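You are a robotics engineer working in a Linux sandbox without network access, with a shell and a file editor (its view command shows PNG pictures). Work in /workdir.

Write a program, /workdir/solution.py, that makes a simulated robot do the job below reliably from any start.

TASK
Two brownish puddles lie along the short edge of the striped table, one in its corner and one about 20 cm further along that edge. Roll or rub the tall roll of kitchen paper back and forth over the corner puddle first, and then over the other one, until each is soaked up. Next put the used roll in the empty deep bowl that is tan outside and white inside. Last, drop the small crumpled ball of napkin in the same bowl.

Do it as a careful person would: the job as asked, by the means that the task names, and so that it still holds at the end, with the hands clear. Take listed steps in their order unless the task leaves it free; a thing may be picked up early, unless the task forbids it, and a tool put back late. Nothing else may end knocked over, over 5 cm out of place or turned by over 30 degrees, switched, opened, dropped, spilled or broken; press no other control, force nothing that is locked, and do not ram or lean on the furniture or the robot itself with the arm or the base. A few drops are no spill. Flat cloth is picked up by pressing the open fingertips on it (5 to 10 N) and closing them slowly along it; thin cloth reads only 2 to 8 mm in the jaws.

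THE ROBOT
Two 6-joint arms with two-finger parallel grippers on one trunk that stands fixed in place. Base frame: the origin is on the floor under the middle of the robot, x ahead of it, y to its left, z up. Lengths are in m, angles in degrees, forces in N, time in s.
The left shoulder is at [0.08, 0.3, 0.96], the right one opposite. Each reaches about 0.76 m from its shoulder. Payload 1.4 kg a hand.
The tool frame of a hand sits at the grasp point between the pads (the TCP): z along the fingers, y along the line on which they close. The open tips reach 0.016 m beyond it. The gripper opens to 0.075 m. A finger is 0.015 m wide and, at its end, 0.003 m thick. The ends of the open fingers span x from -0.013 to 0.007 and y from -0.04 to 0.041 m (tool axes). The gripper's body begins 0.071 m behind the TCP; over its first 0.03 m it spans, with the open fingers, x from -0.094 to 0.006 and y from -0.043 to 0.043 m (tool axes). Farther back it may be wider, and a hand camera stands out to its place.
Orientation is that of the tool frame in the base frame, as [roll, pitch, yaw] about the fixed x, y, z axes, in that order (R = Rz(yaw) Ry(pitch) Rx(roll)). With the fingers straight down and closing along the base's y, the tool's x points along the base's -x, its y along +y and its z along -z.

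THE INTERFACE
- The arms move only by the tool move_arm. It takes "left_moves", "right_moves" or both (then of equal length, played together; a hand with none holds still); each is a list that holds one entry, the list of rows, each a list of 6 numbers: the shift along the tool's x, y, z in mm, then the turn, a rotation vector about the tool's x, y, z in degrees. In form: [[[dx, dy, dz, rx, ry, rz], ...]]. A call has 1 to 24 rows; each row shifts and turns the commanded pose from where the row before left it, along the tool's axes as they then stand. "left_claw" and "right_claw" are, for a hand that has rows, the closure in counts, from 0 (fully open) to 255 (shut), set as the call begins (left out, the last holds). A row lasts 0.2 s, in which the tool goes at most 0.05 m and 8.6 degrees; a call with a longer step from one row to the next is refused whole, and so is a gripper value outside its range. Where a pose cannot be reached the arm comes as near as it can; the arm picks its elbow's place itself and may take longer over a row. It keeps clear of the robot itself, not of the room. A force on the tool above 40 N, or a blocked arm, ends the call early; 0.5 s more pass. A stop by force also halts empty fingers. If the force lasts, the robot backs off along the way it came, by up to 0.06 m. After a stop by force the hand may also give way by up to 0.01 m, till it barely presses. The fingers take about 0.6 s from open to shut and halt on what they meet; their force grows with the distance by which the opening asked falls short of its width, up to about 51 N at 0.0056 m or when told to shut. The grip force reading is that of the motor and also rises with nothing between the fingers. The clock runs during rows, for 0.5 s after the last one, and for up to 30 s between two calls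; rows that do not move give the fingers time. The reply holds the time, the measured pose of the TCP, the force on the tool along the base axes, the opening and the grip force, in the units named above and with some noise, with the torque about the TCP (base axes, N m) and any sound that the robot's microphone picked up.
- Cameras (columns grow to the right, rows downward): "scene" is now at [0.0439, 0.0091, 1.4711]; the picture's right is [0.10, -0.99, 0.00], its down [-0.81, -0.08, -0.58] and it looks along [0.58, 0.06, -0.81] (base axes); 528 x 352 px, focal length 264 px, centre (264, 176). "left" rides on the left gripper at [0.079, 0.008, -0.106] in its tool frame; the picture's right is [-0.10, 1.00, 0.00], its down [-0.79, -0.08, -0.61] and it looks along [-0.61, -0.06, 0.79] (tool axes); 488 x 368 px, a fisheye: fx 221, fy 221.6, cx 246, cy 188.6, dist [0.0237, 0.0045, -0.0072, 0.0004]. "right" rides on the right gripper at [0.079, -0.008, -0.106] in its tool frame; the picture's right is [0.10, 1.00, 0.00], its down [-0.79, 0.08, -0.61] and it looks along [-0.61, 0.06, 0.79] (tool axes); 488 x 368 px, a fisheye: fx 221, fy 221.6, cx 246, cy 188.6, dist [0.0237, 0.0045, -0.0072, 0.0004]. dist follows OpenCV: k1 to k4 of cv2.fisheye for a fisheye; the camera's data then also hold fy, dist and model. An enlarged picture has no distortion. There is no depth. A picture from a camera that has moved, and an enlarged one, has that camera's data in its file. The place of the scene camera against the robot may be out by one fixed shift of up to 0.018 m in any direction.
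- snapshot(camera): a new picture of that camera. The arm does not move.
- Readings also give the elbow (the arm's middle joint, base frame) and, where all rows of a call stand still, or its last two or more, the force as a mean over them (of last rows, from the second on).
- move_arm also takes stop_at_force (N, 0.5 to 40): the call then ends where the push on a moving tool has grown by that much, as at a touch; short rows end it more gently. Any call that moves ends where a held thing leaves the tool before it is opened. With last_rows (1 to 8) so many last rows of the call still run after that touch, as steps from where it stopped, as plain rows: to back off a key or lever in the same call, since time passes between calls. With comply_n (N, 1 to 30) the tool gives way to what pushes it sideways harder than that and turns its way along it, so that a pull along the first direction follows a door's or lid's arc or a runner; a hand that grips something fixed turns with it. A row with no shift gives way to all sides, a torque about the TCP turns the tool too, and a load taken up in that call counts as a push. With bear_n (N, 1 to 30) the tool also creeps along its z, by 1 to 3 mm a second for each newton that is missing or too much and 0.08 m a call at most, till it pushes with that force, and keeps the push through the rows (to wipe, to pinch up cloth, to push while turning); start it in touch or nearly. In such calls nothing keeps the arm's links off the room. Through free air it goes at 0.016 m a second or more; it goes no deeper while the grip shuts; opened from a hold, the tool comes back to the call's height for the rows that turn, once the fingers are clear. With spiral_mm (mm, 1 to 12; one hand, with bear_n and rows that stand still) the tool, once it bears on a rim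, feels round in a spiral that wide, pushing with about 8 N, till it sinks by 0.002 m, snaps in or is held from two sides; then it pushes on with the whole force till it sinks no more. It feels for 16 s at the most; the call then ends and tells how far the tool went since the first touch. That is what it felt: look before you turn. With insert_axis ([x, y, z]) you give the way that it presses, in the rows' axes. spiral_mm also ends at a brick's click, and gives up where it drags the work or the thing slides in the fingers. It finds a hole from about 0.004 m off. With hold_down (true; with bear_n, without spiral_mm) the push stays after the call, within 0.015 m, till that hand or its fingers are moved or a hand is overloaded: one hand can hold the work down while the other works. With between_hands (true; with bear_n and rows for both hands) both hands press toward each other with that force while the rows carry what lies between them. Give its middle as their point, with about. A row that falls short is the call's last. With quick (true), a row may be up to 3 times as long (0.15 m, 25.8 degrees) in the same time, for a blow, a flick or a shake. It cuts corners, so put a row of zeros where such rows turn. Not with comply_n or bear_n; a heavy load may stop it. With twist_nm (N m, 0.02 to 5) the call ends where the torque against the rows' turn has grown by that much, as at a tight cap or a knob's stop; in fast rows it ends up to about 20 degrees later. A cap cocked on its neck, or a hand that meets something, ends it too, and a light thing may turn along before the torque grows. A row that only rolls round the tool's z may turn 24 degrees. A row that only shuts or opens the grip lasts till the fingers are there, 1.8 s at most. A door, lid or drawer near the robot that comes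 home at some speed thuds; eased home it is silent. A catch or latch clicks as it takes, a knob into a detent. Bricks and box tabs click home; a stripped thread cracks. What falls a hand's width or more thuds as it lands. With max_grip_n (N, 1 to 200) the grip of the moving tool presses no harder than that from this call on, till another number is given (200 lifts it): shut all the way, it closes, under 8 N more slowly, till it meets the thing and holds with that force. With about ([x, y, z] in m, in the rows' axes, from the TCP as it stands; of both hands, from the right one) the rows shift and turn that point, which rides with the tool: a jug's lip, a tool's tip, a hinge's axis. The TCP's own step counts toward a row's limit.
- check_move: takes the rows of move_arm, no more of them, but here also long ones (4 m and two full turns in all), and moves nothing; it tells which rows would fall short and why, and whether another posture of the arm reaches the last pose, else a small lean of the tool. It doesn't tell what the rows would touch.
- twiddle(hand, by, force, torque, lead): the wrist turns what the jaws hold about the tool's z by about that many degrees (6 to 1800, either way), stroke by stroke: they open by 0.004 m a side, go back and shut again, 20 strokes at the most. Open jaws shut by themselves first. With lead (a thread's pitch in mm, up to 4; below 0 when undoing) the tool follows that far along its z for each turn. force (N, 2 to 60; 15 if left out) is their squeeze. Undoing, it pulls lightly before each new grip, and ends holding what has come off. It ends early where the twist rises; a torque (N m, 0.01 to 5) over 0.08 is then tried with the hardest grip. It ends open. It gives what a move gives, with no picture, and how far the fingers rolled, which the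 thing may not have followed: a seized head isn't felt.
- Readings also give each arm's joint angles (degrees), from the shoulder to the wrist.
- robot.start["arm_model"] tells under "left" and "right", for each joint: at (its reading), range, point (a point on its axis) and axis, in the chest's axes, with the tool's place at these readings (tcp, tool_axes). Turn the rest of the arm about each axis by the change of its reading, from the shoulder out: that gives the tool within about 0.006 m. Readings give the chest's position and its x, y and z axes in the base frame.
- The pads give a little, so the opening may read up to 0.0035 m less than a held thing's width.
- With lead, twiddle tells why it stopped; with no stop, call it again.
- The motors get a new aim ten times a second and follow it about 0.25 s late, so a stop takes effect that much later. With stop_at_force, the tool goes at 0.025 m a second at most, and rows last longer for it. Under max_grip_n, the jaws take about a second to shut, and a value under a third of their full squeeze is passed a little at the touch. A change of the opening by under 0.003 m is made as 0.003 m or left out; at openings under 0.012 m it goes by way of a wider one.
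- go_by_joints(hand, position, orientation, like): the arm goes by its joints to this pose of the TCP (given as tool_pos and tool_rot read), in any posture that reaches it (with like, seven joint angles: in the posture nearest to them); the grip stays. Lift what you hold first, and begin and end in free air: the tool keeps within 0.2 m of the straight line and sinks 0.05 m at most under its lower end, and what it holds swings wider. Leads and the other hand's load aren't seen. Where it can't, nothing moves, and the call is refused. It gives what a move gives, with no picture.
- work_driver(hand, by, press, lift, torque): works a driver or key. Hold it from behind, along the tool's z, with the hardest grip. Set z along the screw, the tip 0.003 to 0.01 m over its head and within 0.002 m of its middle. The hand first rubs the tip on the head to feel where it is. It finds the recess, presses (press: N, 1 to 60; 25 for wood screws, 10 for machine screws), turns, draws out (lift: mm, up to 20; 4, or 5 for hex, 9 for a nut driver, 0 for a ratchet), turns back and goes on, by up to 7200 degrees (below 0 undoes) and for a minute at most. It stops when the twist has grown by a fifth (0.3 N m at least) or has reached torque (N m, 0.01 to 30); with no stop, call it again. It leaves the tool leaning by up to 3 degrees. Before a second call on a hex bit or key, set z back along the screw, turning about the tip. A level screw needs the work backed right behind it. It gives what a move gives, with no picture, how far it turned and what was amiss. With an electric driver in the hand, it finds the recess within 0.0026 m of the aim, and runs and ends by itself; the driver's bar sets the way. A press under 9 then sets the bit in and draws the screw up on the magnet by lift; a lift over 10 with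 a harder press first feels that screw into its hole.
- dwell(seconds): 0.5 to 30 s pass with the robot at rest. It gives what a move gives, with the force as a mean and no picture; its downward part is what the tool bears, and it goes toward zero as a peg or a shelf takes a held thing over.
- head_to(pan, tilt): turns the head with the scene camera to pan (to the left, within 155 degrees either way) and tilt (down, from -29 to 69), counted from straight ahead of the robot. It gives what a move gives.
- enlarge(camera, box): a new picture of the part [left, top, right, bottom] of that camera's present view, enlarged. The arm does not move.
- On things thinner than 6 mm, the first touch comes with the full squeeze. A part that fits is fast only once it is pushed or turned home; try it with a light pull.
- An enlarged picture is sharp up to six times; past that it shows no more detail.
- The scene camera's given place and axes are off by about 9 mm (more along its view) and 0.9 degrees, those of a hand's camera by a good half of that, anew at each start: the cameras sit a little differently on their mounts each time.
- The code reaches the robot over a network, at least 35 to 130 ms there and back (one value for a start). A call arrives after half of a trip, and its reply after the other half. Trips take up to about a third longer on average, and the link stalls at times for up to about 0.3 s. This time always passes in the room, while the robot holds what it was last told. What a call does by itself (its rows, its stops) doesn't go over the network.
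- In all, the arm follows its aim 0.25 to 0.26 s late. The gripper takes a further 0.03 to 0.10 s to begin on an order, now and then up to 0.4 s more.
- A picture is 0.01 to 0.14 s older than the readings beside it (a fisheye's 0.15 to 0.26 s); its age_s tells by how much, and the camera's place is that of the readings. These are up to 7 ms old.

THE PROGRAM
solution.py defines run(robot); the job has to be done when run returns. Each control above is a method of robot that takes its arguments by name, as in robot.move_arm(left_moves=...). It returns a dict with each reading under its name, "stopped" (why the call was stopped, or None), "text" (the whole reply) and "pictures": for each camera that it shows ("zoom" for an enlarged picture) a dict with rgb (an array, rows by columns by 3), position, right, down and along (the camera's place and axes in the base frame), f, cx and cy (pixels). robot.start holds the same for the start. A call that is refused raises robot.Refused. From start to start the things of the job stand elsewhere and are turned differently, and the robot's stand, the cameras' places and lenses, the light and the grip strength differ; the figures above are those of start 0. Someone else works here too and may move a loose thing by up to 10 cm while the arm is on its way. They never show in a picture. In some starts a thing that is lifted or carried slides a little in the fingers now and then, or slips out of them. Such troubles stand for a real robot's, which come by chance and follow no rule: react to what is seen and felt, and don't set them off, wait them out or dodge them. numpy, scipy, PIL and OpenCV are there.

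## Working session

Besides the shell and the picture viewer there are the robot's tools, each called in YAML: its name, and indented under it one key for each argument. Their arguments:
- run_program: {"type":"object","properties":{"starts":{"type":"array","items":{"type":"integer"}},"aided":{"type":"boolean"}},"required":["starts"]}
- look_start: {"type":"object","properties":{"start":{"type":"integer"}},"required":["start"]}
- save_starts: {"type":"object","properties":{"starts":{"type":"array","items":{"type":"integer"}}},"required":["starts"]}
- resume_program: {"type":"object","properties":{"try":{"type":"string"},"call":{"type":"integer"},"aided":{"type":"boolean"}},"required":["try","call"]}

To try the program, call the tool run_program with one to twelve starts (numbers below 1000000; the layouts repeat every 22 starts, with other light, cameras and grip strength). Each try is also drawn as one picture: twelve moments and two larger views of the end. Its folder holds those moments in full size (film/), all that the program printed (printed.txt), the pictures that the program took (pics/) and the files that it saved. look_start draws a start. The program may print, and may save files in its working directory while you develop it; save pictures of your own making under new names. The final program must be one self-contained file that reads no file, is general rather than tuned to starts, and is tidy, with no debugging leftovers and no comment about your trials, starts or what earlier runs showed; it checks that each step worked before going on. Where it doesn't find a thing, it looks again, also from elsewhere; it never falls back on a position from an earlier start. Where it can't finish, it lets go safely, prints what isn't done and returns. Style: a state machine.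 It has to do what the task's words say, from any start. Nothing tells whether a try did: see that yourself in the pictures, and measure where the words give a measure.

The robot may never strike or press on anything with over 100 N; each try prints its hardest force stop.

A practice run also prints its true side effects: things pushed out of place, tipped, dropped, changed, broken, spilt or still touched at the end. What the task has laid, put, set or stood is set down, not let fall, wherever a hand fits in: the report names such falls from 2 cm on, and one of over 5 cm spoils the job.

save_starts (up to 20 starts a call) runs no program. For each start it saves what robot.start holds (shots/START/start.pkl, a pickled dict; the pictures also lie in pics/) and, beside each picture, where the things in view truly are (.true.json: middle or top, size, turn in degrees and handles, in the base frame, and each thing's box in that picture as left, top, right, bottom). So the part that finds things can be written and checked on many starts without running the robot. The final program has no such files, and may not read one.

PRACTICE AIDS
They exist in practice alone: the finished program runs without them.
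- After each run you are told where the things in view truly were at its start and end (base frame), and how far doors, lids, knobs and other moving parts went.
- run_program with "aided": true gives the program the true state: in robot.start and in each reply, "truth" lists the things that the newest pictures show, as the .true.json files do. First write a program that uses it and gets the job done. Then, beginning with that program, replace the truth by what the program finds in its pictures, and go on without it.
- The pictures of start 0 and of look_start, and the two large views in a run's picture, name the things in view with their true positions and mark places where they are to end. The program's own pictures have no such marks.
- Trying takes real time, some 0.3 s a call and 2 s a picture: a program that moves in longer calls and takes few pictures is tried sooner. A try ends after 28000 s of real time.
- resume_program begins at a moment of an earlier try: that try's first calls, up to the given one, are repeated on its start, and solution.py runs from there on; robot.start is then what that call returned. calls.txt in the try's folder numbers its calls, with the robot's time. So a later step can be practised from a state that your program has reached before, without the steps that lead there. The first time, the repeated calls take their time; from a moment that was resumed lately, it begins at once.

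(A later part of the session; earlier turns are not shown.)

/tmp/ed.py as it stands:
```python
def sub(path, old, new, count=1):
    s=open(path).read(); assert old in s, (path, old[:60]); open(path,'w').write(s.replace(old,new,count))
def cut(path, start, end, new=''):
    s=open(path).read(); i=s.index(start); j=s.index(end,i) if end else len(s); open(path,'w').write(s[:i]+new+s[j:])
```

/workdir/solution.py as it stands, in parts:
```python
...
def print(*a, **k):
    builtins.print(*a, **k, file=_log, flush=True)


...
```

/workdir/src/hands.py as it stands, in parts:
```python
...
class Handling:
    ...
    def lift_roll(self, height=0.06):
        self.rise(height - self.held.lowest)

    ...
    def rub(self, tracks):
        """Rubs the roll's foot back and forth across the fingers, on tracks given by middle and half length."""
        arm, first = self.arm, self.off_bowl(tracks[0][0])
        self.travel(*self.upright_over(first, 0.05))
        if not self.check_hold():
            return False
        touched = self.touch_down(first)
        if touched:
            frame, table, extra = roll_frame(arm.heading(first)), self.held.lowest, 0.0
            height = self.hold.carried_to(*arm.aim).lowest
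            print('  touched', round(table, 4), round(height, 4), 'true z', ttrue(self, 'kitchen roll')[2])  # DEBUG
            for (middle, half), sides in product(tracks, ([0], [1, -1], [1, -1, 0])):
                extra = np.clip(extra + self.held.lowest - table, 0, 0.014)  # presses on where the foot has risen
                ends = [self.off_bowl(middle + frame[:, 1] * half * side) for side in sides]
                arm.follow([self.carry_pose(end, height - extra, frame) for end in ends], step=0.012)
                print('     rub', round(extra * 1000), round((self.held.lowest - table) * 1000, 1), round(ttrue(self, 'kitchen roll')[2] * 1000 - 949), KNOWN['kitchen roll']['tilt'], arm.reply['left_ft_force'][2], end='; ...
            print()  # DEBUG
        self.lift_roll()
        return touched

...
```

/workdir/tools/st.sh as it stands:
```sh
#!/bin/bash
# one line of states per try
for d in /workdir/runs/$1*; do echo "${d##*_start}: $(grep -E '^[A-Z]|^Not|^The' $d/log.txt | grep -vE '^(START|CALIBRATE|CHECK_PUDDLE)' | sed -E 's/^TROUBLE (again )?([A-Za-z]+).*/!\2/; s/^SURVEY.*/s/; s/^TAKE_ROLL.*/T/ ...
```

```bash
cd /workdir && grep -E "^[A-Z]|check hold|see hold|sunk|~|in bowl" runs/039_start205/log.txt | grep -v "SURVEY\|CHECK" | sed -E 's/(     rub[^~]*;)+//' | cut -c1-130 | head -70; echo; grep -E "^[A-Z]|check hold|see hold|sunk|~|in bowl" runs/039_start207/log.txt | grep -v "SURVEY\|CHECK" | sed -E 's/(     rub[^~]*;)+//' | cut -c1-130 | head -30
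```

```text
START 0
CALIBRATE 4
TAKE_ROLL 18
  sunk False [-0.2 -1.5  0.9]
REGRIP 42
  see hold 1.9 0.19
  check hold 0 pitch 27 depth 16 False err [ 4. -1. -0.]
TAKE_ROLL 60
  sunk True [ 1.   0.2 -2.6]
RUB 89
  check hold -5 pitch 27 depth 31 True err [ 1.  2. -4.]
     ~ 125 n roll IN HAND [67. -1. 29.] -> [70. -4. 34.] tilt 2 gap 0.0499
RUB 125
  check hold -7 pitch 27 depth 24 True err [ 0.  3. -2.]
RUB 160
     ~ 162 n roll IN HAND [70. -4. 34.] -> [78. -3. 39.] tilt 2 gap 0.0499
  check hold -7 pitch 27 depth 17 False err [-1.  3. -3.]
REGRIP 162
  see hold -1.9 0.22
  check hold 0 pitch 27 depth 16 False err [ 2.  6. -2.]
TAKE_ROLL 181
  sunk True [0.5 0.4 1.3]
RUB 211
  check hold -2 pitch 28 depth 30 True err [ 6. -1. -0.]
RAKE 230
  see hold -0.7 0.18
  check hold 0 pitch 28 depth 29 True err [ 6. -2. -0.]
     ~ 247 n roll IN HAND [72. -3. 30.] -> [79. -6. 25.] tilt 35 gap 0.05
  check hold -1 pitch 28 depth 28 True err [ 7. -8. 11.]
     ~ 256 napkin moved [ 623. -130.  870.] -> [ 625. -107.  871.] tilt 2 gap 0.05
     ~ 258 napkin moved [ 625. -107.  871.] -> [636. -88. 870.] tilt 0 gap 0.05
     ~ 261 n roll IN HAND [79. -6. 25.] -> [79. -9. 29.] tilt 19 gap 0.05
RAKE 262
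     ~ 266 n roll IN HAND [79. -9. 29.] -> [77. -4. 26.] tilt 3 gap 0.05
  see hold 2.7 0.18
  check hold 1 pitch 28 depth 29 True err [ 9. -7.  2.]
  check hold -1 pitch 28 depth 28 True err [ 7. -7.  8.]
     ~ 280 n roll IN HAND [77. -4. 26.] -> [79. -8. 28.] tilt 23 gap 0.05
     ~ 280 napkin moved [636. -88. 870.] -> [628. -53. 870.] tilt 0 gap 0.05
     ~ 281 napkin moved [628. -53. 870.] -> [625. -28. 870.] tilt 0 gap 0.05
     ~ 283 napkin moved [625. -28. 870.] -> [618. -14. 872.] tilt 32 gap 0.05
RAKE 286
  see hold 3.1 0.18
  check hold -4 pitch 28 depth 24 True err [11. -8.  2.]
STOW_ROLL 291
     ~ 296 n roll IN HAND [79. -8. 28.] -> [84. -8. 28.] tilt 14 gap 0.05
  check hold 0 pitch 28 depth 23 True err [13. -3.  8.]
     ~ 300 n roll IN HAND [84. -8. 28.] -> [91. -5. 30.] tilt 6 gap 0.0499
     ~ 304 n roll IN HAND [91. -5. 30.] -> [99. -8. 29.] tilt 8 gap 0.0499
  in bowl False 0.024 err [15. -7. 21.]
REGRIP 310
     ~ 314 n roll IN HAND [99. -8. 29.] -> [96. -4. 29.] tilt 6 gap 0.0499
  see hold 4.2 0.17
  check hold -11 pitch 28 depth 12 False err [ 11. -13.   3.]
TAKE_ROLL 331
  sunk True [-1.7  0.4 -0.5]
STOW_ROLL 360
  check hold -2 pitch 29 depth 31 True err [5. 3. 1.]
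     ~ 369 n roll IN HAND [65. -3. 34.] -> [70. -5. 35.] tilt 12 gap 0.0536
  in bowl True 0.005 err [ 4. -1.  0.]
  roll in bowl [ 0.482 -0.154  0.958] [ 0.054 -0.165  0.985] 1.64 err [-12.  16.]
TAKE_NAPKIN 386
DROP_NAPKIN 411

START 0
CALIBRATE 5
TAKE_ROLL 18
  sunk False [ 1.9 -3.6 -3.1]
REGRIP 44
     ~ 47 n roll IN HAND [ 91.  12. -13.] -> [ 92.   8. -15.] tilt 3 gap 0.0499
  see hold 3.1 0.25
  check hold 0 pitch -2 depth 16 False err [ 2. -6.  2.]
     ~ 52 n roll IN HAND [ 92.   8. -15.] -> [94.  7. -6.] tilt 4 gap 0.0493
TAKE_ROLL 66
  sunk True [ 1.3 -1.9 -1.4]
RUB 96
  check hold -4 pitch 29 depth 30 True err [ 1.  3. -6.]
RUB 130
  check hold 1 pitch 29 depth 31 True err [ 2. -1. -2.]
RAKE 161
  see hold 1.2 0.24
  check hold 0 pitch 29 depth 31 True err [ 2.  1. -6.]
  check hold 1 pitch 29 depth 31 True err [ 2. -3. -2.]
     ~ 177 napkin moved [698.  -6. 870.] -> [678.   0. 872.] tilt 14 gap 0.0528
     ~ 180 napkin moved [678.   0. 872.] -> [656.   8. 872.] tilt 14 gap 0.0528
     ~ 182 napkin moved [656.   8. 872.] -> [631.  15. 871.] tilt 46 gap 0.0528
RAKE 182
  see hold 0.9 0.25
  check hold 0 pitch 29 depth 31 True err [ 2.  1. -5.]
STOW_ROLL 187
  check hold 0 pitch 29 depth 31 True err [ 2. -1. -1.]
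     ~ 199 n roll IN HAND [66.  2. 30.] -> [70. -1. 30.] tilt 10 gap 0.0528
  in bowl True 0.004 err [ 3. -0. -0.]
  roll in bowl [ 0.59  -0.17   0.956] [-0.035  0.06   0.998] 1.57 err [1. 0.]
```

```bash
cd /workdir && python3 - <<'EOF'
import sys; sys.path.insert(0, '/tmp')
from ed import sub, cut
cut('/workdir/src/hands.py', "                print('     rub', round(extra", "        self.lift_roll()\n        return touched", "            print('  extra', round(extra * 1000))  # DEBUG\n")
EOF
tools/b.sh; grep -n "KNOWN" solution.py
```

```text
897:KNOWN, KEPT, LAST = {}, [], {}
900:    KNOWN.update(found)
904:    return np.array(KNOWN[name]['centre']) if name in KNOWN else np.full(3, np.nan)
908:    truth(job.arm.reply); t = KNOWN.get('kitchen roll')
916:    pickle.dump((d, dict(KNOWN), more, dict(bowl=job.bowl, pose=(job.arm.position, job.arm.axes), hold=hold)), open(f'v{len(KEPT):03d}_{tag}.pkl', 'wb'))
918:    truth(arm.reply); t = KNOWN.get(name)
941:    truth(arm.reply); t = KNOWN.get('kitchen roll')
```

run_program:
  starts: [212,213,214,215,216,217,218,219,220,221,222,223]

```text
start 212: the program ran to its end; ended at 286 s after 246 calls; force stops 0; side effects: none; picture: runs/040_start212/film.png
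truly, at the start (base frame, m): kitchen roll middle [0.68, 0.052, 0.949], turned -60.0 degrees; enamel bowl middle [0.59, -0.18, 0.915], turned -90.0 degrees; crumpled napkin middle [0.761, 0.044, 0.87], turned -89.0 degrees; dough crate middle [0.675, -0.445, 0.896], turned -86.0 degrees; dough crate lid middle [0.675, -0.445, 0.945], turned -86.0 degrees; striped cloth middle [0.678, -0.44, 0.946], its own corners [[0.447, -0.287, 0.933], [0.483, -0.62, 0.925], [0.893, -0.589, 0.928], [0.864, -0.273, 0.908]], 92% lying open
truly, at the end (base frame, m): kitchen roll middle [0.58, -0.168, 0.953], turned 10.0 degrees; enamel bowl middle [0.59, -0.18, 0.915], turned -90.0 degrees; crumpled napkin middle [0.638, -0.188, 0.875], turned 62.0 degrees; dough crate middle [0.675, -0.445, 0.896], turned -86.0 degrees; dough crate lid middle [0.675, -0.445, 0.945], turned -86.0 degrees; striped cloth middle [0.678, -0.44, 0.946], its own corners [[0.447, -0.287, 0.933], [0.483, -0.62, 0.925], [0.893, -0.589, 0.928], [0.864, -0.273, 0.908]], 92% lying open
truly, parts that move: red storage box latch turns from 0 (shut) to 80 (open) degrees: -0 at the start, -0 to -0 on the way, -0 at the end; red storage box lid turns from 0 (shut) to 110 (open) degrees: -0 at the start, -0 to -0 on the way, -0 at the end

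start 213: the program ran to its end; ended at 389 s after 317 calls; force stops 0; side effects: none; picture: runs/040_start213/film.png
truly, at the start (base frame, m): kitchen roll middle [0.68, 0.068, 0.949], turned -152.0 degrees; enamel bowl middle [0.49, -0.18, 0.915], turned -90.0 degrees; crumpled napkin middle [0.672, -0.03, 0.87], turned -34.0 degrees; striped cloth middle [0.578, -0.44, 0.946], its own corners [[0.347, -0.287, 0.933], [0.383, -0.62, 0.925], [0.793, -0.589, 0.928], [0.764, -0.273, 0.908]], 92% lying open; dough crate middle [0.575, -0.445, 0.896], turned -86.0 degrees
truly, at the end (base frame, m): kitchen roll middle [0.471, -0.173, 0.953], turned 20.0 degrees; enamel bowl middle [0.481, -0.171, 0.915], turned -88.0 degrees; crumpled napkin middle [0.53, -0.169, 0.875], turned -86.0 degrees; striped cloth middle [0.578, -0.44, 0.946], its own corners [[0.347, -0.287, 0.933], [0.383, -0.62, 0.925], [0.793, -0.589, 0.928], [0.764, -0.273, 0.908]], 92% lying open; dough crate middle [0.575, -0.445, 0.896], turned -86.0 degrees
truly, parts that move: red storage box latch turns from 0 (shut) to 80 (open) degrees: -0 at the start, -0 to -0 on the way, -0 at the end; red storage box lid turns from 0 (shut) to 110 (open) degrees: -0 at the start, -0 to -0 on the way, -0 at the end

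start 214: the program ran to its end; ended at 249 s after 196 calls; force stops 0; side effects: none; picture: runs/040_start214/film.png
truly, at the start (base frame, m): kitchen roll middle [0.675, 0.088, 0.949], turned 101.0 degrees; enamel bowl middle [0.54, -0.18, 0.915], turned -90.0 degrees; crumpled napkin middle [0.586, 0.041, 0.87], turned 69.0 degrees; dough crate middle [0.625, -0.445, 0.896], turned -86.0 degrees; dough crate lid middle [0.625, -0.445, 0.945], turned -86.0 degrees; striped cloth middle [0.628, -0.44, 0.946], its own corners [[0.397, -0.287, 0.933], [0.433, -0.62, 0.925], [0.843, -0.589, 0.928], [0.814, -0.273, 0.908]], 92% lying open
truly, at the end (base frame, m): kitchen roll middle [0.538, -0.174, 0.953], turned 23.0 degrees; enamel bowl middle [0.54, -0.18, 0.915], turned -90.0 degrees; crumpled napkin middle [0.524, -0.228, 0.874], turned 33.0 degrees; dough crate middle [0.625, -0.445, 0.896], turned -86.0 degrees; dough crate lid middle [0.625, -0.445, 0.945], turned -86.0 degrees; striped cloth middle [0.628, -0.44, 0.946], its own corners [[0.397, -0.287, 0.933], [0.433, -0.62, 0.925], [0.843, -0.589, 0.928], [0.814, -0.273, 0.908]], 92% lying open
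truly, parts that move: red storage box latch turns from 0 (shut) to 80 (open) degrees: -0 at the start, -0 to -0 on the way, -0 at the end

start 215: the program ran to its end; ended at 289 s after 245 calls; force stops 0; side effects: none; picture: runs/040_start215/film.png
truly, at the start (base frame, m): kitchen roll middle [0.709, -0.011, 0.949], turned 28.0 degrees; enamel bowl middle [0.54, -0.23, 0.915], turned -90.0 degrees; crumpled napkin middle [0.692, -0.106, 0.87], turned -149.0 degrees; dough crate middle [0.625, -0.495, 0.896], turned -86.0 degrees; dough crate lid middle [0.625, -0.495, 0.945], turned -86.0 degrees; striped cloth middle [0.628, -0.49, 0.946], its own corners [[0.397, -0.337, 0.933], [0.433, -0.67, 0.925], [0.843, -0.639, 0.928], [0.814, -0.323, 0.908]], 92% lying open
truly, at the end (base frame, m): kitchen roll middle [0.527, -0.218, 0.953], turned 37.0 degrees; enamel bowl middle [0.54, -0.23, 0.915], turned -90.0 degrees; crumpled napkin middle [0.59, -0.214, 0.872], turned 96.0 degrees; dough crate middle [0.625, -0.495, 0.896], turned -86.0 degrees; dough crate lid middle [0.625, -0.495, 0.945], turned -86.0 degrees; striped cloth middle [0.628, -0.49, 0.946], its own corners [[0.397, -0.337, 0.933], [0.433, -0.67, 0.925], [0.843, -0.639, 0.928], [0.814, -0.323, 0.908]], 92% lying open
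truly, parts that move: red storage box latch turns from 0 (shut) to 80 (open) degrees: -0 at the start, -0 to -0 on the way, -0 at the end; red storage box lid turns from 0 (shut) to 110 (open) degrees: -0 at the start, -0 to -0 on the way, -0 at the end

start 216: the program ran to its end; ended at 270 s after 243 calls; force stops 0; side effects: none; picture: runs/040_start216/film.png
truly, at the start (base frame, m): kitchen roll middle [0.707, -0.007, 0.949], turned 112.0 degrees; enamel bowl middle [0.54, -0.23, 0.915], turned -90.0 degrees; crumpled napkin middle [0.685, -0.12, 0.87], turned -133.0 degrees; dough crate middle [0.625, -0.495, 0.896], turned -86.0 degrees; dough crate lid middle [0.625, -0.495, 0.945], turned -86.0 degrees; striped cloth middle [0.628, -0.49, 0.946], its own corners [[0.397, -0.337, 0.933], [0.433, -0.67, 0.925], [0.843, -0.639, 0.928], [0.814, -0.323, 0.908]], 92% lying open
truly, at the end (base frame, m): kitchen roll middle [0.523, -0.229, 0.953], turned 19.0 degrees; enamel bowl middle [0.54, -0.23, 0.915], turned -90.0 degrees; crumpled napkin middle [0.572, -0.201, 0.87], turned -175.0 degrees; dough crate middle [0.625, -0.495, 0.896], turned -86.0 degrees; dough crate lid middle [0.625, -0.495, 0.945], turned -86.0 degrees; striped cloth middle [0.628, -0.49, 0.946], its own corners [[0.397, -0.337, 0.933], [0.433, -0.67, 0.925], [0.843, -0.639, 0.928], [0.814, -0.323, 0.908]], 92% lying open
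truly, parts that move: red storage box latch turns from 0 (shut) to 80 (open) degrees: -0 at the start, -0 to -0 on the way, -0 at the end; red storage box lid turns from 0 (shut) to 110 (open) degrees: -0 at the start, -0 to -0 on the way, -0 at the end

start 217: the program ran to its end; ended at 254 s after 222 calls; force stops 0; side effects: none; picture: runs/040_start217/film.png
truly, at the start (base frame, m): kitchen roll middle [0.797, 0.124, 0.949], turned 96.0 degrees; enamel bowl middle [0.59, -0.13, 0.915], turned -90.0 degrees; crumpled napkin middle [0.681, 0.05, 0.87], turned 42.0 degrees; dough crate middle [0.675, -0.395, 0.896], turned -86.0 degrees; dough crate lid middle [0.675, -0.395, 0.945], turned -86.0 degrees; striped cloth middle [0.678, -0.39, 0.946], its own corners [[0.447, -0.237, 0.933], [0.483, -0.57, 0.925], [0.893, -0.539, 0.928], [0.864, -0.223, 0.908]], 92% lying open
truly, at the end (base frame, m): kitchen roll middle [0.574, -0.135, 0.953], turned 27.0 degrees; enamel bowl middle [0.59, -0.13, 0.915], turned -90.0 degrees; crumpled napkin middle [0.627, -0.099, 0.874], turned 24.0 degrees; dough crate middle [0.675, -0.395, 0.896], turned -86.0 degrees; dough crate lid middle [0.675, -0.395, 0.945], turned -86.0 degrees; striped cloth middle [0.678, -0.39, 0.946], its own corners [[0.447, -0.237, 0.933], [0.483, -0.57, 0.925], [0.893, -0.539, 0.928], [0.864, -0.223, 0.908]], 92% lying open
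truly, parts that move: red storage box latch turns from 0 (shut) to 80 (open) degrees: -0 at the start, -0 to -0 on the way, -0 at the end; red storage box lid turns from 0 (shut) to 110 (open) degrees: -0 at the start, -0 to -0 on the way, -0 at the end

start 218: the program ran to its end; ended at 355 s after 311 calls; force stops 0; side effects: none; picture: runs/040_start218/film.png
truly, at the start (base frame, m): kitchen roll middle [0.648, 0.204, 0.949], turned -54.0 degrees; enamel bowl middle [0.54, -0.13, 0.915], turned -90.0 degrees; crumpled napkin middle [0.667, 0.086, 0.87], turned -169.0 degrees; dough crate middle [0.625, -0.395, 0.896], turned -86.0 degrees; dough crate lid middle [0.625, -0.395, 0.945], turned -86.0 degrees; striped cloth middle [0.628, -0.39, 0.946], its own corners [[0.397, -0.237, 0.933], [0.433, -0.57, 0.925], [0.843, -0.539, 0.928], [0.814, -0.223, 0.907]], 92% lying open
truly, at the end (base frame, m): kitchen roll middle [0.543, -0.129, 0.953], turned 26.0 degrees; enamel bowl middle [0.54, -0.13, 0.915], turned -90.0 degrees; crumpled napkin middle [0.502, -0.093, 0.873], turned -127.0 degrees; dough crate middle [0.625, -0.395, 0.896], turned -86.0 degrees; dough crate lid middle [0.625, -0.395, 0.945], turned -86.0 degrees; striped cloth middle [0.628, -0.39, 0.946], its own corners [[0.397, -0.237, 0.933], [0.433, -0.57, 0.925], [0.843, -0.539, 0.928], [0.814, -0.223, 0.907]], 92% lying open
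truly, parts that move: red storage box latch turns from 0 (shut) to 80 (open) degrees: -0 at the start, -0 to -0 on the way, -0 at the end; red storage box lid turns from 0 (shut) to 110 (open) degrees: -0 at the start, -0 to -0 on the way, -0 at the end

start 219: the program ran to its end; ended at 369 s after 323 calls; force stops 0; side effects: none; picture: runs/040_start219/film.png
truly, at the start (base frame, m): kitchen roll middle [0.728, -0.027, 0.949], turned -171.0 degrees; enamel bowl middle [0.59, -0.18, 0.915], turned -90.0 degrees; crumpled napkin middle [0.637, -0.01, 0.87], turned 86.0 degrees; dough crate middle [0.675, -0.445, 0.896], turned -86.0 degrees; dough crate lid middle [0.675, -0.445, 0.945], turned -86.0 degrees; striped cloth middle [0.678, -0.44, 0.946], its own corners [[0.447, -0.287, 0.933], [0.483, -0.62, 0.925], [0.893, -0.589, 0.928], [0.864, -0.273, 0.908]], 92% lying open
truly, at the end (base frame, m): kitchen roll middle [0.588, -0.181, 0.953], turned 23.0 degrees; enamel bowl middle [0.59, -0.18, 0.915], turned -90.0 degrees; dough crate middle [0.675, -0.445, 0.896], turned -86.0 degrees; dough crate lid middle [0.675, -0.445, 0.945], turned -86.0 degrees; striped cloth middle [0.678, -0.44, 0.946], its own corners [[0.447, -0.287, 0.933], [0.483, -0.62, 0.925], [0.893, -0.589, 0.928], [0.864, -0.273, 0.908]], 92% lying open
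truly, parts that move: red storage box latch turns from 0 (shut) to 80 (open) degrees: -0 at the start, -0 to -0 on the way, -0 at the end

start 220: the program ran to its end; ended at 289 s after 253 calls; force stops 0; side effects: none; picture: runs/040_start220/film.png
truly, at the start (base frame, m): kitchen roll middle [0.679, 0.254, 0.949], turned 12.0 degrees; enamel bowl middle [0.54, -0.13, 0.915], turned -90.0 degrees; crumpled napkin middle [0.723, 0.008, 0.87], turned -10.0 degrees; dough crate middle [0.625, -0.395, 0.896], turned -86.0 degrees; dough crate lid middle [0.625, -0.395, 0.945], turned -86.0 degrees; striped cloth middle [0.628, -0.39, 0.946], its own corners [[0.397, -0.237, 0.933], [0.433, -0.57, 0.925], [0.843, -0.539, 0.928], [0.814, -0.223, 0.908]], 92% lying open
truly, at the end (base frame, m): kitchen roll middle [0.541, -0.12, 0.953], turned 43.0 degrees; enamel bowl middle [0.54, -0.13, 0.915], turned -90.0 degrees; crumpled napkin middle [0.542, -0.179, 0.874], turned 56.0 degrees; dough crate middle [0.625, -0.395, 0.896], turned -86.0 degrees; dough crate lid middle [0.625, -0.395, 0.945], turned -86.0 degrees; striped cloth middle [0.628, -0.39, 0.946], its own corners [[0.397, -0.237, 0.933], [0.433, -0.57, 0.925], [0.843, -0.539, 0.928], [0.814, -0.223, 0.908]], 92% lying open
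truly, parts that move: red storage box latch turns from 0 (shut) to 80 (open) degrees: -0 at the start, -0 to -0 on the way, -0 at the end; red storage box lid turns from 0 (shut) to 110 (open) degrees: -0 at the start, -0 to -0 on the way, -0 at the end

start 221: the program ran to its end; ended at 254 s after 219 calls; force stops 0; side effects: none; picture: runs/040_start221/film.png
truly, at the start (base frame, m): kitchen roll middle [0.709, 0.099, 0.949], turned -30.0 degrees; enamel bowl middle [0.54, -0.13, 0.915], turned -90.0 degrees; crumpled napkin middle [0.691, -0.03, 0.87], turned -158.0 degrees; dough crate middle [0.625, -0.395, 0.896], turned -86.0 degrees; dough crate lid middle [0.625, -0.395, 0.945], turned -86.0 degrees; striped cloth middle [0.628, -0.39, 0.946], its own corners [[0.397, -0.237, 0.933], [0.433, -0.57, 0.925], [0.843, -0.539, 0.928], [0.814, -0.223, 0.908]], 92% lying open
truly, at the end (base frame, m): kitchen roll middle [0.521, -0.111, 0.953], turned 25.0 degrees; enamel bowl middle [0.54, -0.13, 0.915], turned -90.0 degrees; crumpled napkin middle [0.593, -0.113, 0.873], turned 111.0 degrees; dough crate middle [0.625, -0.395, 0.896], turned -86.0 degrees; dough crate lid middle [0.625, -0.395, 0.945], turned -86.0 degrees; striped cloth middle [0.628, -0.39, 0.946], its own corners [[0.397, -0.237, 0.933], [0.433, -0.57, 0.925], [0.843, -0.539, 0.928], [0.814, -0.223, 0.908]], 92% lying open
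truly, parts that move: red storage box latch turns from 0 (shut) to 80 (open) degrees: -0 at the start, -0 to -0 on the way, -0 at the end; red storage box lid turns from 0 (shut) to 110 (open) degrees: -0 at the start, -0 to -0 on the way, -0 at the end

start 222: the program ran to its end; ended at 244 s after 194 calls; force stops 0; side effects: none; picture: runs/040_start222/film.png
truly, at the start (base frame, m): kitchen roll middle [0.733, 0.137, 0.949], turned 65.0 degrees; enamel bowl middle [0.54, -0.18, 0.915], turned -90.0 degrees; crumpled napkin middle [0.639, 0.122, 0.87], turned -43.0 degrees; dough crate middle [0.625, -0.445, 0.896], turned -86.0 degrees; dough crate lid middle [0.625, -0.445, 0.945], turned -86.0 degrees; striped cloth middle [0.628, -0.44, 0.946], its own corners [[0.397, -0.287, 0.933], [0.433, -0.62, 0.925], [0.843, -0.589, 0.928], [0.814, -0.273, 0.908]], 92% lying open
truly, at the end (base frame, m): kitchen roll middle [0.538, -0.183, 0.953], turned 20.0 degrees; enamel bowl middle [0.54, -0.18, 0.915], turned -90.0 degrees; crumpled napkin middle [0.593, -0.188, 0.876], turned -90.0 degrees; dough crate middle [0.625, -0.445, 0.896], turned -86.0 degrees; dough crate lid middle [0.625, -0.445, 0.945], turned -86.0 degrees; striped cloth middle [0.628, -0.44, 0.946], its own corners [[0.397, -0.287, 0.933], [0.433, -0.62, 0.925], [0.843, -0.589, 0.928], [0.814, -0.273, 0.908]], 92% lying open
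truly, parts that move: red storage box latch turns from 0 (shut) to 80 (open) degrees: -0 at the start, -0 to -0 on the way, -0 at the end; red storage box lid turns from 0 (shut) to 110 (open) degrees: -0 at the start, -0 to -0 on the way, -0 at the end

start 223: the program ran to its end; ended at 224 s after 185 calls; force stops 0; side effects: none; picture: runs/040_start223/film.png
truly, at the start (base frame, m): kitchen roll middle [0.604, 0.133, 0.949], turned 99.0 degrees; enamel bowl middle [0.54, -0.18, 0.915], turned -90.0 degrees; crumpled napkin middle [0.641, -0.016, 0.87], turned 104.0 degrees; dough crate middle [0.625, -0.445, 0.896], turned -86.0 degrees; striped cloth middle [0.627, -0.439, 0.946], its own corners [[0.396, -0.29, 0.926], [0.431, -0.621, 0.93], [0.844, -0.589, 0.931], [0.815, -0.273, 0.907]], 92% lying open
truly, at the end (base frame, m): kitchen roll middle [0.524, -0.181, 0.953], turned 21.0 degrees; enamel bowl middle [0.54, -0.18, 0.915], turned -90.0 degrees; crumpled napkin middle [0.589, -0.179, 0.875], turned 15.0 degrees; dough crate middle [0.625, -0.445, 0.896], turned -86.0 degrees; striped cloth middle [0.627, -0.439, 0.946], its own corners [[0.396, -0.29, 0.926], [0.431, -0.621, 0.93], [0.844, -0.589, 0.931], [0.815, -0.273, 0.907]], 92% lying open
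truly, parts that move: red storage box latch turns from 0 (shut) to 80 (open) degrees: -0 at the start, -0 to -0 on the way, -0 at the end
```

```bash
cd /workdir && tools/st.sh 040; for d in runs/040_*; do echo "${d##*start}: $(grep '  wet\|extra' $d/log.txt | sed 's/array//g; s/  wet//' | tr -d '\n' | cut -c1-230)"; done; grep -v "^      mv\|napkin?" runs/040_start213/log.txt | sed -n '/^RAKE/,$p' | sed 's/ err \[.*nan.*//' | cut -c1-130 | head -90
```

```text
212: s s T G s T rub rub K K K STOW s N D 
213: s s T rub rub K K STOW G s T G s T G s T STOW s N D 
214: s s T G s T rub rub K STOW s N D 
215: s s T G s T rub rub K !Blocked K !Blocked K K STOW s N D 
216: s s T G s T rub rub K K K STOW s N D 
217: s s T G s T rub rub K K STOW s N D 
218: s s T G s T G s T rub rub K K G s T K STOW s N D 
219: s s T G s T G s T rub rub K K G s T K STOW s N D 
220: s s T rub rub K K K STOW G s T STOW s N D 
221: s s T G s T rub rub K K STOW s N D 
222: s s T rub rub K G s T K STOW s N D 
223: s s T rub rub K K STOW s N D 
212:   extra 0 0 1.0 []  extra 2 0 1.0 []
213:   extra 0 0 0.78 [] 0 1.0 []  extra 0 0 1.0 []
214:   extra 1 0 0.89 [] 0 1.0 []  extra 2 0 1.0 []
215:   extra 0 0 0.96 []  extra 1 0 1.0 []
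216:   extra 0 0 0.95 []  extra 0 0 1.0 []
217:   extra 0 0 0.96 []  extra 0 0 1.0 []
218:   extra 0 0 0.79 [] 0 1.0 []  extra 0 0 1.0 []
219:   extra 1 0 1.0 []  extra 4 0 1.0 []
220:   extra 0 0 0.81 [] 0 1.0 []  extra 1 0 1.0 []
221:   extra 3 0 0.82 [] 0 1.0 []  extra 3 0 1.0 []
222:   extra 0 0 0.82 [] 0 1.0 []  extra 0 0 1.0 []
223:   extra 0 0 0.89 [] 0 1.0 []  extra 1 0 1.0 []
RAKE 125
  see hold 2.2 0.23
  check hold 0 pitch 26 depth 38 True
  see bowl [ 0.486 -0.185  0.85 ] 0.91
  napkin! [ 0.667 -0.034  0.87 ] 0.98
  rake [-0.03   0.017  0.   ]
  check hold 1 pitch 26 depth 39 True
RAKE 148
  see hold 2.0 0.23
  check hold 0 pitch 26 depth 39 True
  see bowl [ 0.486 -0.185  0.85 ] 0.91
  napkin! [0.627 0.004 0.87 ] 0.84
STOW_ROLL 153
  see bowl [ 0.486 -0.184  0.85 ] 0.95
  check hold 0 pitch 26 depth 38 True
     off [-0. -0. -7.  1. -1. -6.]
     off [-1. -0. -3. -1.  0. -3.]
     off [ -0.   0. -17.   3.  -5. -16.]
     off [10. -8.  3.  2. -0.  1.]
     off [ 5. -3.  9.  1.  1.  8.]
  in bowl False 0.028
REGRIP 177
  see hold 2.4 0.22
  check hold 1 pitch 26 depth 39 True
  turn 0 16
SURVEY 196
  bowl [ 0.48  -0.176  0.85 ] 0.93
  standing [0.525 0.105 0.949] 1.5
  see roll [0.531 0.108 0.949] [-0.001  0.004  1.   ] 0.37
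  napkin! [0.628 0.003 0.87 ] 0.85
TAKE_ROLL 199
  plan [0. 0. 1.] [ 0.814 -0.343 -0.469] pitch 28 spare 0.139
  near [0.531 0.11  1.049] [-2.183  0.2   -0.042] 0.37
  near [0.534 0.112 1.05 ] [-0.142  0.033 -0.   ] 0.4
  flap err None bearing -161
  sunk False [ 1.4  0.  -0.7]
  hold [80.  -0.7 37.7] 0.0498
REGRIP 228
  see hold -1.7 0.2
  check hold -4 pitch 28 depth 15 False
  turn -55 -162
SURVEY 242
  bowl [ 0.48  -0.176  0.85 ] 0.93
  standing [0.535 0.1   0.949] 1.5
  see roll [0.541 0.102 0.949] [-0.003 -0.002  1.   ] 0.42
  napkin! [0.628 0.003 0.87 ] 0.84
TAKE_ROLL 245
  plan [0. 0. 1.] [ 0.706  0.531 -0.469] pitch 28 spare 0.026
  near [0.539 0.103 1.046] [-1.413 -1.374 -0.034] 0.53
  near [0.543 0.107 1.047] [-0.07  -0.422 -0.002] 0.51
  flap err None bearing 87
  sunk False [ 1.5  0.4 -0.6]
  hold [80.6 -1.9 37.9] 0.0529
REGRIP 275
  see hold 1.0 0.26
  check hold 0 pitch 27 depth 18 False
  turn -60 87
SURVEY 290
  bowl [ 0.48  -0.176  0.85 ] 0.93
  standing [0.535 0.11  0.949] 1.5
  see roll [0.539 0.111 0.949] [-0.001 -0.001  1.   ] 0.39
  napkin! [0.628 0.003 0.87 ] 0.86
TAKE_ROLL 294
  plan [0. 0. 1.] [ 0.818 -0.333 -0.469] pitch 28 spare 0.134
  near [0.544 0.112 1.051] [ 0.127 -0.123 -0.   ] 0.3
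  near [0.543 0.115 1.05 ] [ 0.332 -0.207 -0.001] 0.39
  flap err None bearing 26
  sunk True [ 1.5  0.5 -1.2]
  hold [66.5 -1.8 30.7] 0.0496
STOW_ROLL 325
  see bowl [ 0.476 -0.177  0.85 ] 0.94
  check hold -3 pitch 28 depth 30 True
     off [ 2. -1. -3.  2. -1. -3.]
     off [-0.  1. -1. -0.  0. -1.]
     off [ -1.   1. -19.   2.  -3. -18.]
     off [  2.  -0. -16.   1.   0. -16.]
     off [ -1.  -1. -11.  -2.   1. -11.]
  in bowl True 0.016
SURVEY 344
  bowl [ 0.48  -0.176  0.85 ] 0.88
  roll in bowl [ 0.454 -0.175  0.956] [0.07  0.    0.998] 1.69
TAKE_NAPKIN 348
  see bowl [ 0.477 -0.174  0.85 ] 0.85
  napkin! [0.629 0.003 0.87 ] 0.82
  pinch 0.014 [0.624 0.006 0.872] [ 0.612 -0.328 -0.719]
  napkin! [ 0.636 -0.001  0.87 ] 0.93
DROP_NAPKIN 373
  see bowl [ 0.478 -0.174  0.85 ] 0.87
  drop [0.063 0.013 0.227]
  changed 1.0 nap at [nan nan nan]
```

```bash
cd /workdir && grep -v "^      mv\|napkin?" runs/040_start215/log.txt | sed -n '/^RAKE/,/^STOW/p' | sed 's/ err \[.*nan.*//' | cut -c1-260 | head -50; grep -B8 -A2 go_by runs/040_start215/calls.txt | tr '\n' ';'; echo; grep -v "^      mv\|napkin?" runs/040_start220/log.txt | sed -n '/^STOW/,/^TAKE_NAP/p' | sed 's/ err \[.*nan.*//' | cut -c1-130 | head -50; grep "flap\|check hold" runs/040_start220/log.txt | sed 's/ err \[.*nan.*//'
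```

```text
RAKE 159
  see hold 3.3 0.29
  check hold -1 pitch 29 depth 30 True
  see bowl [ 0.545 -0.23   0.85 ] 0.81
  napkin! [ 0.693 -0.1    0.87 ] 0.74
  rake [-0.04   0.045  0.   ]
  check hold 2 pitch 29 depth 31 True
TROUBLE Blocked('stopped in row 3 (left hand): the arm was blocked; the commanded pose is now the measured one') [ 0.679 -0.107  1.031] time_s: 170.5 left_tool_pos: [0.6581, -0.1117, 1.0675] left_tool_rot: [86.9, 85.0, 52.6] left_ft_force: [-1.6, 1.1, -0.2] le
RAKE 173
  see hold 3.3 0.32
  check hold -1 pitch 29 depth 30 True
  see bowl [ 0.545 -0.23   0.85 ] 0.8
  napkin! [ 0.68  -0.079  0.87 ] 0.77
  rake [-0.05   0.033  0.   ]
  check hold 0 pitch 29 depth 30 True
TROUBLE Blocked('stopped in row 1 (left hand): the arm was blocked; the commanded pose is now the measured one') [ 0.684 -0.081  1.058] time_s: 188.7 left_tool_pos: [0.6611, -0.0849, 1.0952] left_tool_rot: [56.6, 83.8, 23.1] left_ft_force: [-2.2, 0.9, -2.3] le
RAKE 192
  see hold 3.1 0.33
  check hold 0 pitch 29 depth 30 True
  see bowl [ 0.545 -0.23   0.85 ] 0.8
  napkin! [ 0.673 -0.077  0.87 ] 0.74
  rake [-0.05   0.033  0.   ]
  check hold 0 pitch 29 depth 29 True
RAKE 214
  see hold 3.5 0.33
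  check hold 1 pitch 29 depth 30 True
  see bowl [ 0.545 -0.229  0.85 ] 0.8
  napkin! [ 0.628 -0.011  0.87 ] 0.89
STOW_ROLL 219
136 162.4 s snapshot;137 162.5 s enlarge;138 162.8 s enlarge;139 163.2 s enlarge;140 167.9 s move_arm;141 168.7 s move_arm;142 168.8 s snapshot;143 170.5 s move_arm;144 171.3 s go_by_joints;145 173.3 s move_arm;146 176.7 s move_arm;--;152 179.1 s enlarge;153 183.7 s move_arm;154 184.5 s move_arm;155 184.6 s snapshot;156 185.8 s move_arm;157 186.6 s move_arm;158 187.4 s move_arm;159 188.7 s move_arm;160 189.5 s go_by_joints;161 191.5 s move_arm;162 194.5 s move_arm;
STOW_ROLL 164
  see bowl [ 0.543 -0.129  0.85 ] 0.85
  check hold -5 pitch 20 depth 19 False
REGRIP 170
  see hold 6.6 0.22
  check hold -6 pitch 14 depth 13 False
  turn 10 8
SURVEY 191
  bowl [ 0.544 -0.128  0.85 ] 0.85
  standing [0.605 0.18  0.949] 1.5
  see roll [0.605 0.185 0.949] [-0.    -0.001  1.   ] 0.44
  napkin! [0.624 0.053 0.87 ] 0.81
TAKE_ROLL 194
  plan [0. 0. 1.] [ 0.865 -0.178 -0.469] pitch 28 spare 0.075
  near [0.606 0.18  1.048] [-0.099 -0.086 -0.   ] 0.42
  near [0.605 0.179 1.048] [-0.176 -0.114 -0.   ] 0.52
  flap err None bearing 15
  sunk True [ 3.7 -1.4 -0.9]
  hold [69.3  0.5 26.9] 0.0505
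STOW_ROLL 223
  see bowl [ 0.544 -0.128  0.85 ] 0.87
  check hold -3 pitch 26 depth 30 True
     off [-0. -1. -8.  0. -1. -8.]
     off [ 2.  0. -2. -0.  0. -2.]
     off [ -2.   1. -15.   0.  -1. -14.]
     off [  0.   2. -16.   2.   0. -16.]
     off [ -0.  -1. -15.  -0.   1. -15.]
  in bowl True 0.003
SURVEY 244
  bowl [ 0.544 -0.128  0.85 ] 0.79
  roll in bowl [ 0.539 -0.116  0.955] [ 0.014 -0.032  0.999] 1.59
TAKE_NAPKIN 248
  flap err None bearing 8
  check hold -6 pitch 20 depth 24 True
  check hold 1 pitch 20 depth 24 True
  check hold 0 pitch 20 depth 24 True
  check hold 1 pitch 20 depth 24 True
  check hold 0 pitch 20 depth 24 True
  check hold 1 pitch 20 depth 24 True
  check hold 0 pitch 20 depth 24 True
  check hold -5 pitch 20 depth 19 False
  check hold -6 pitch 14 depth 13 False
  flap err None bearing 15
  check hold -3 pitch 26 depth 30 True
```

```bash
cd /workdir && ls && wc -l src/*.py && cat tools/final.sh && ls runs | tail -15
```

```text
__pycache__
pics
runs
shots
solution.py
src
start0
tools
view
   215 src/arm.py
   255 src/core.py
    61 src/dev.py
    21 src/exp1.py
    37 src/exp10.py
    49 src/exp2.py
    19 src/exp3.py
    37 src/exp4.py
    16 src/exp5.py
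    63 src/exp6.py
    28 src/exp7.py
    41 src/exp8.py
    18 src/exp9.py
   185 src/find.py
   469 src/hands.py
   227 src/hands_old.py
   526 src/job.py
    41 src/napkin.py
   196 src/rollfit.py
   153 src/rollfit_old.py
  2657 total
#!/bin/bash
cd /workdir/src; cat core.py arm.py rollfit.py find.py napkin.py hands.py job.py | grep -v '# DEBUG$' > /workdir/solution.py
cd /workdir; python3 -m py_compile solution.py; python3 -m pyflakes solution.py 2>/dev/null; awk 'length > 120 {print FILENAME": "FNR": "length}' solution.py; grep -n 'print\|DEBUG\|truth\|open(' solution.py; wc -l solution.py
039_start67
039_start73
039_start87
040_start212
040_start213
040_start214
040_start215
040_start216
040_start217
040_start218
040_start219
040_start220
040_start221
040_start222
040_start223
```

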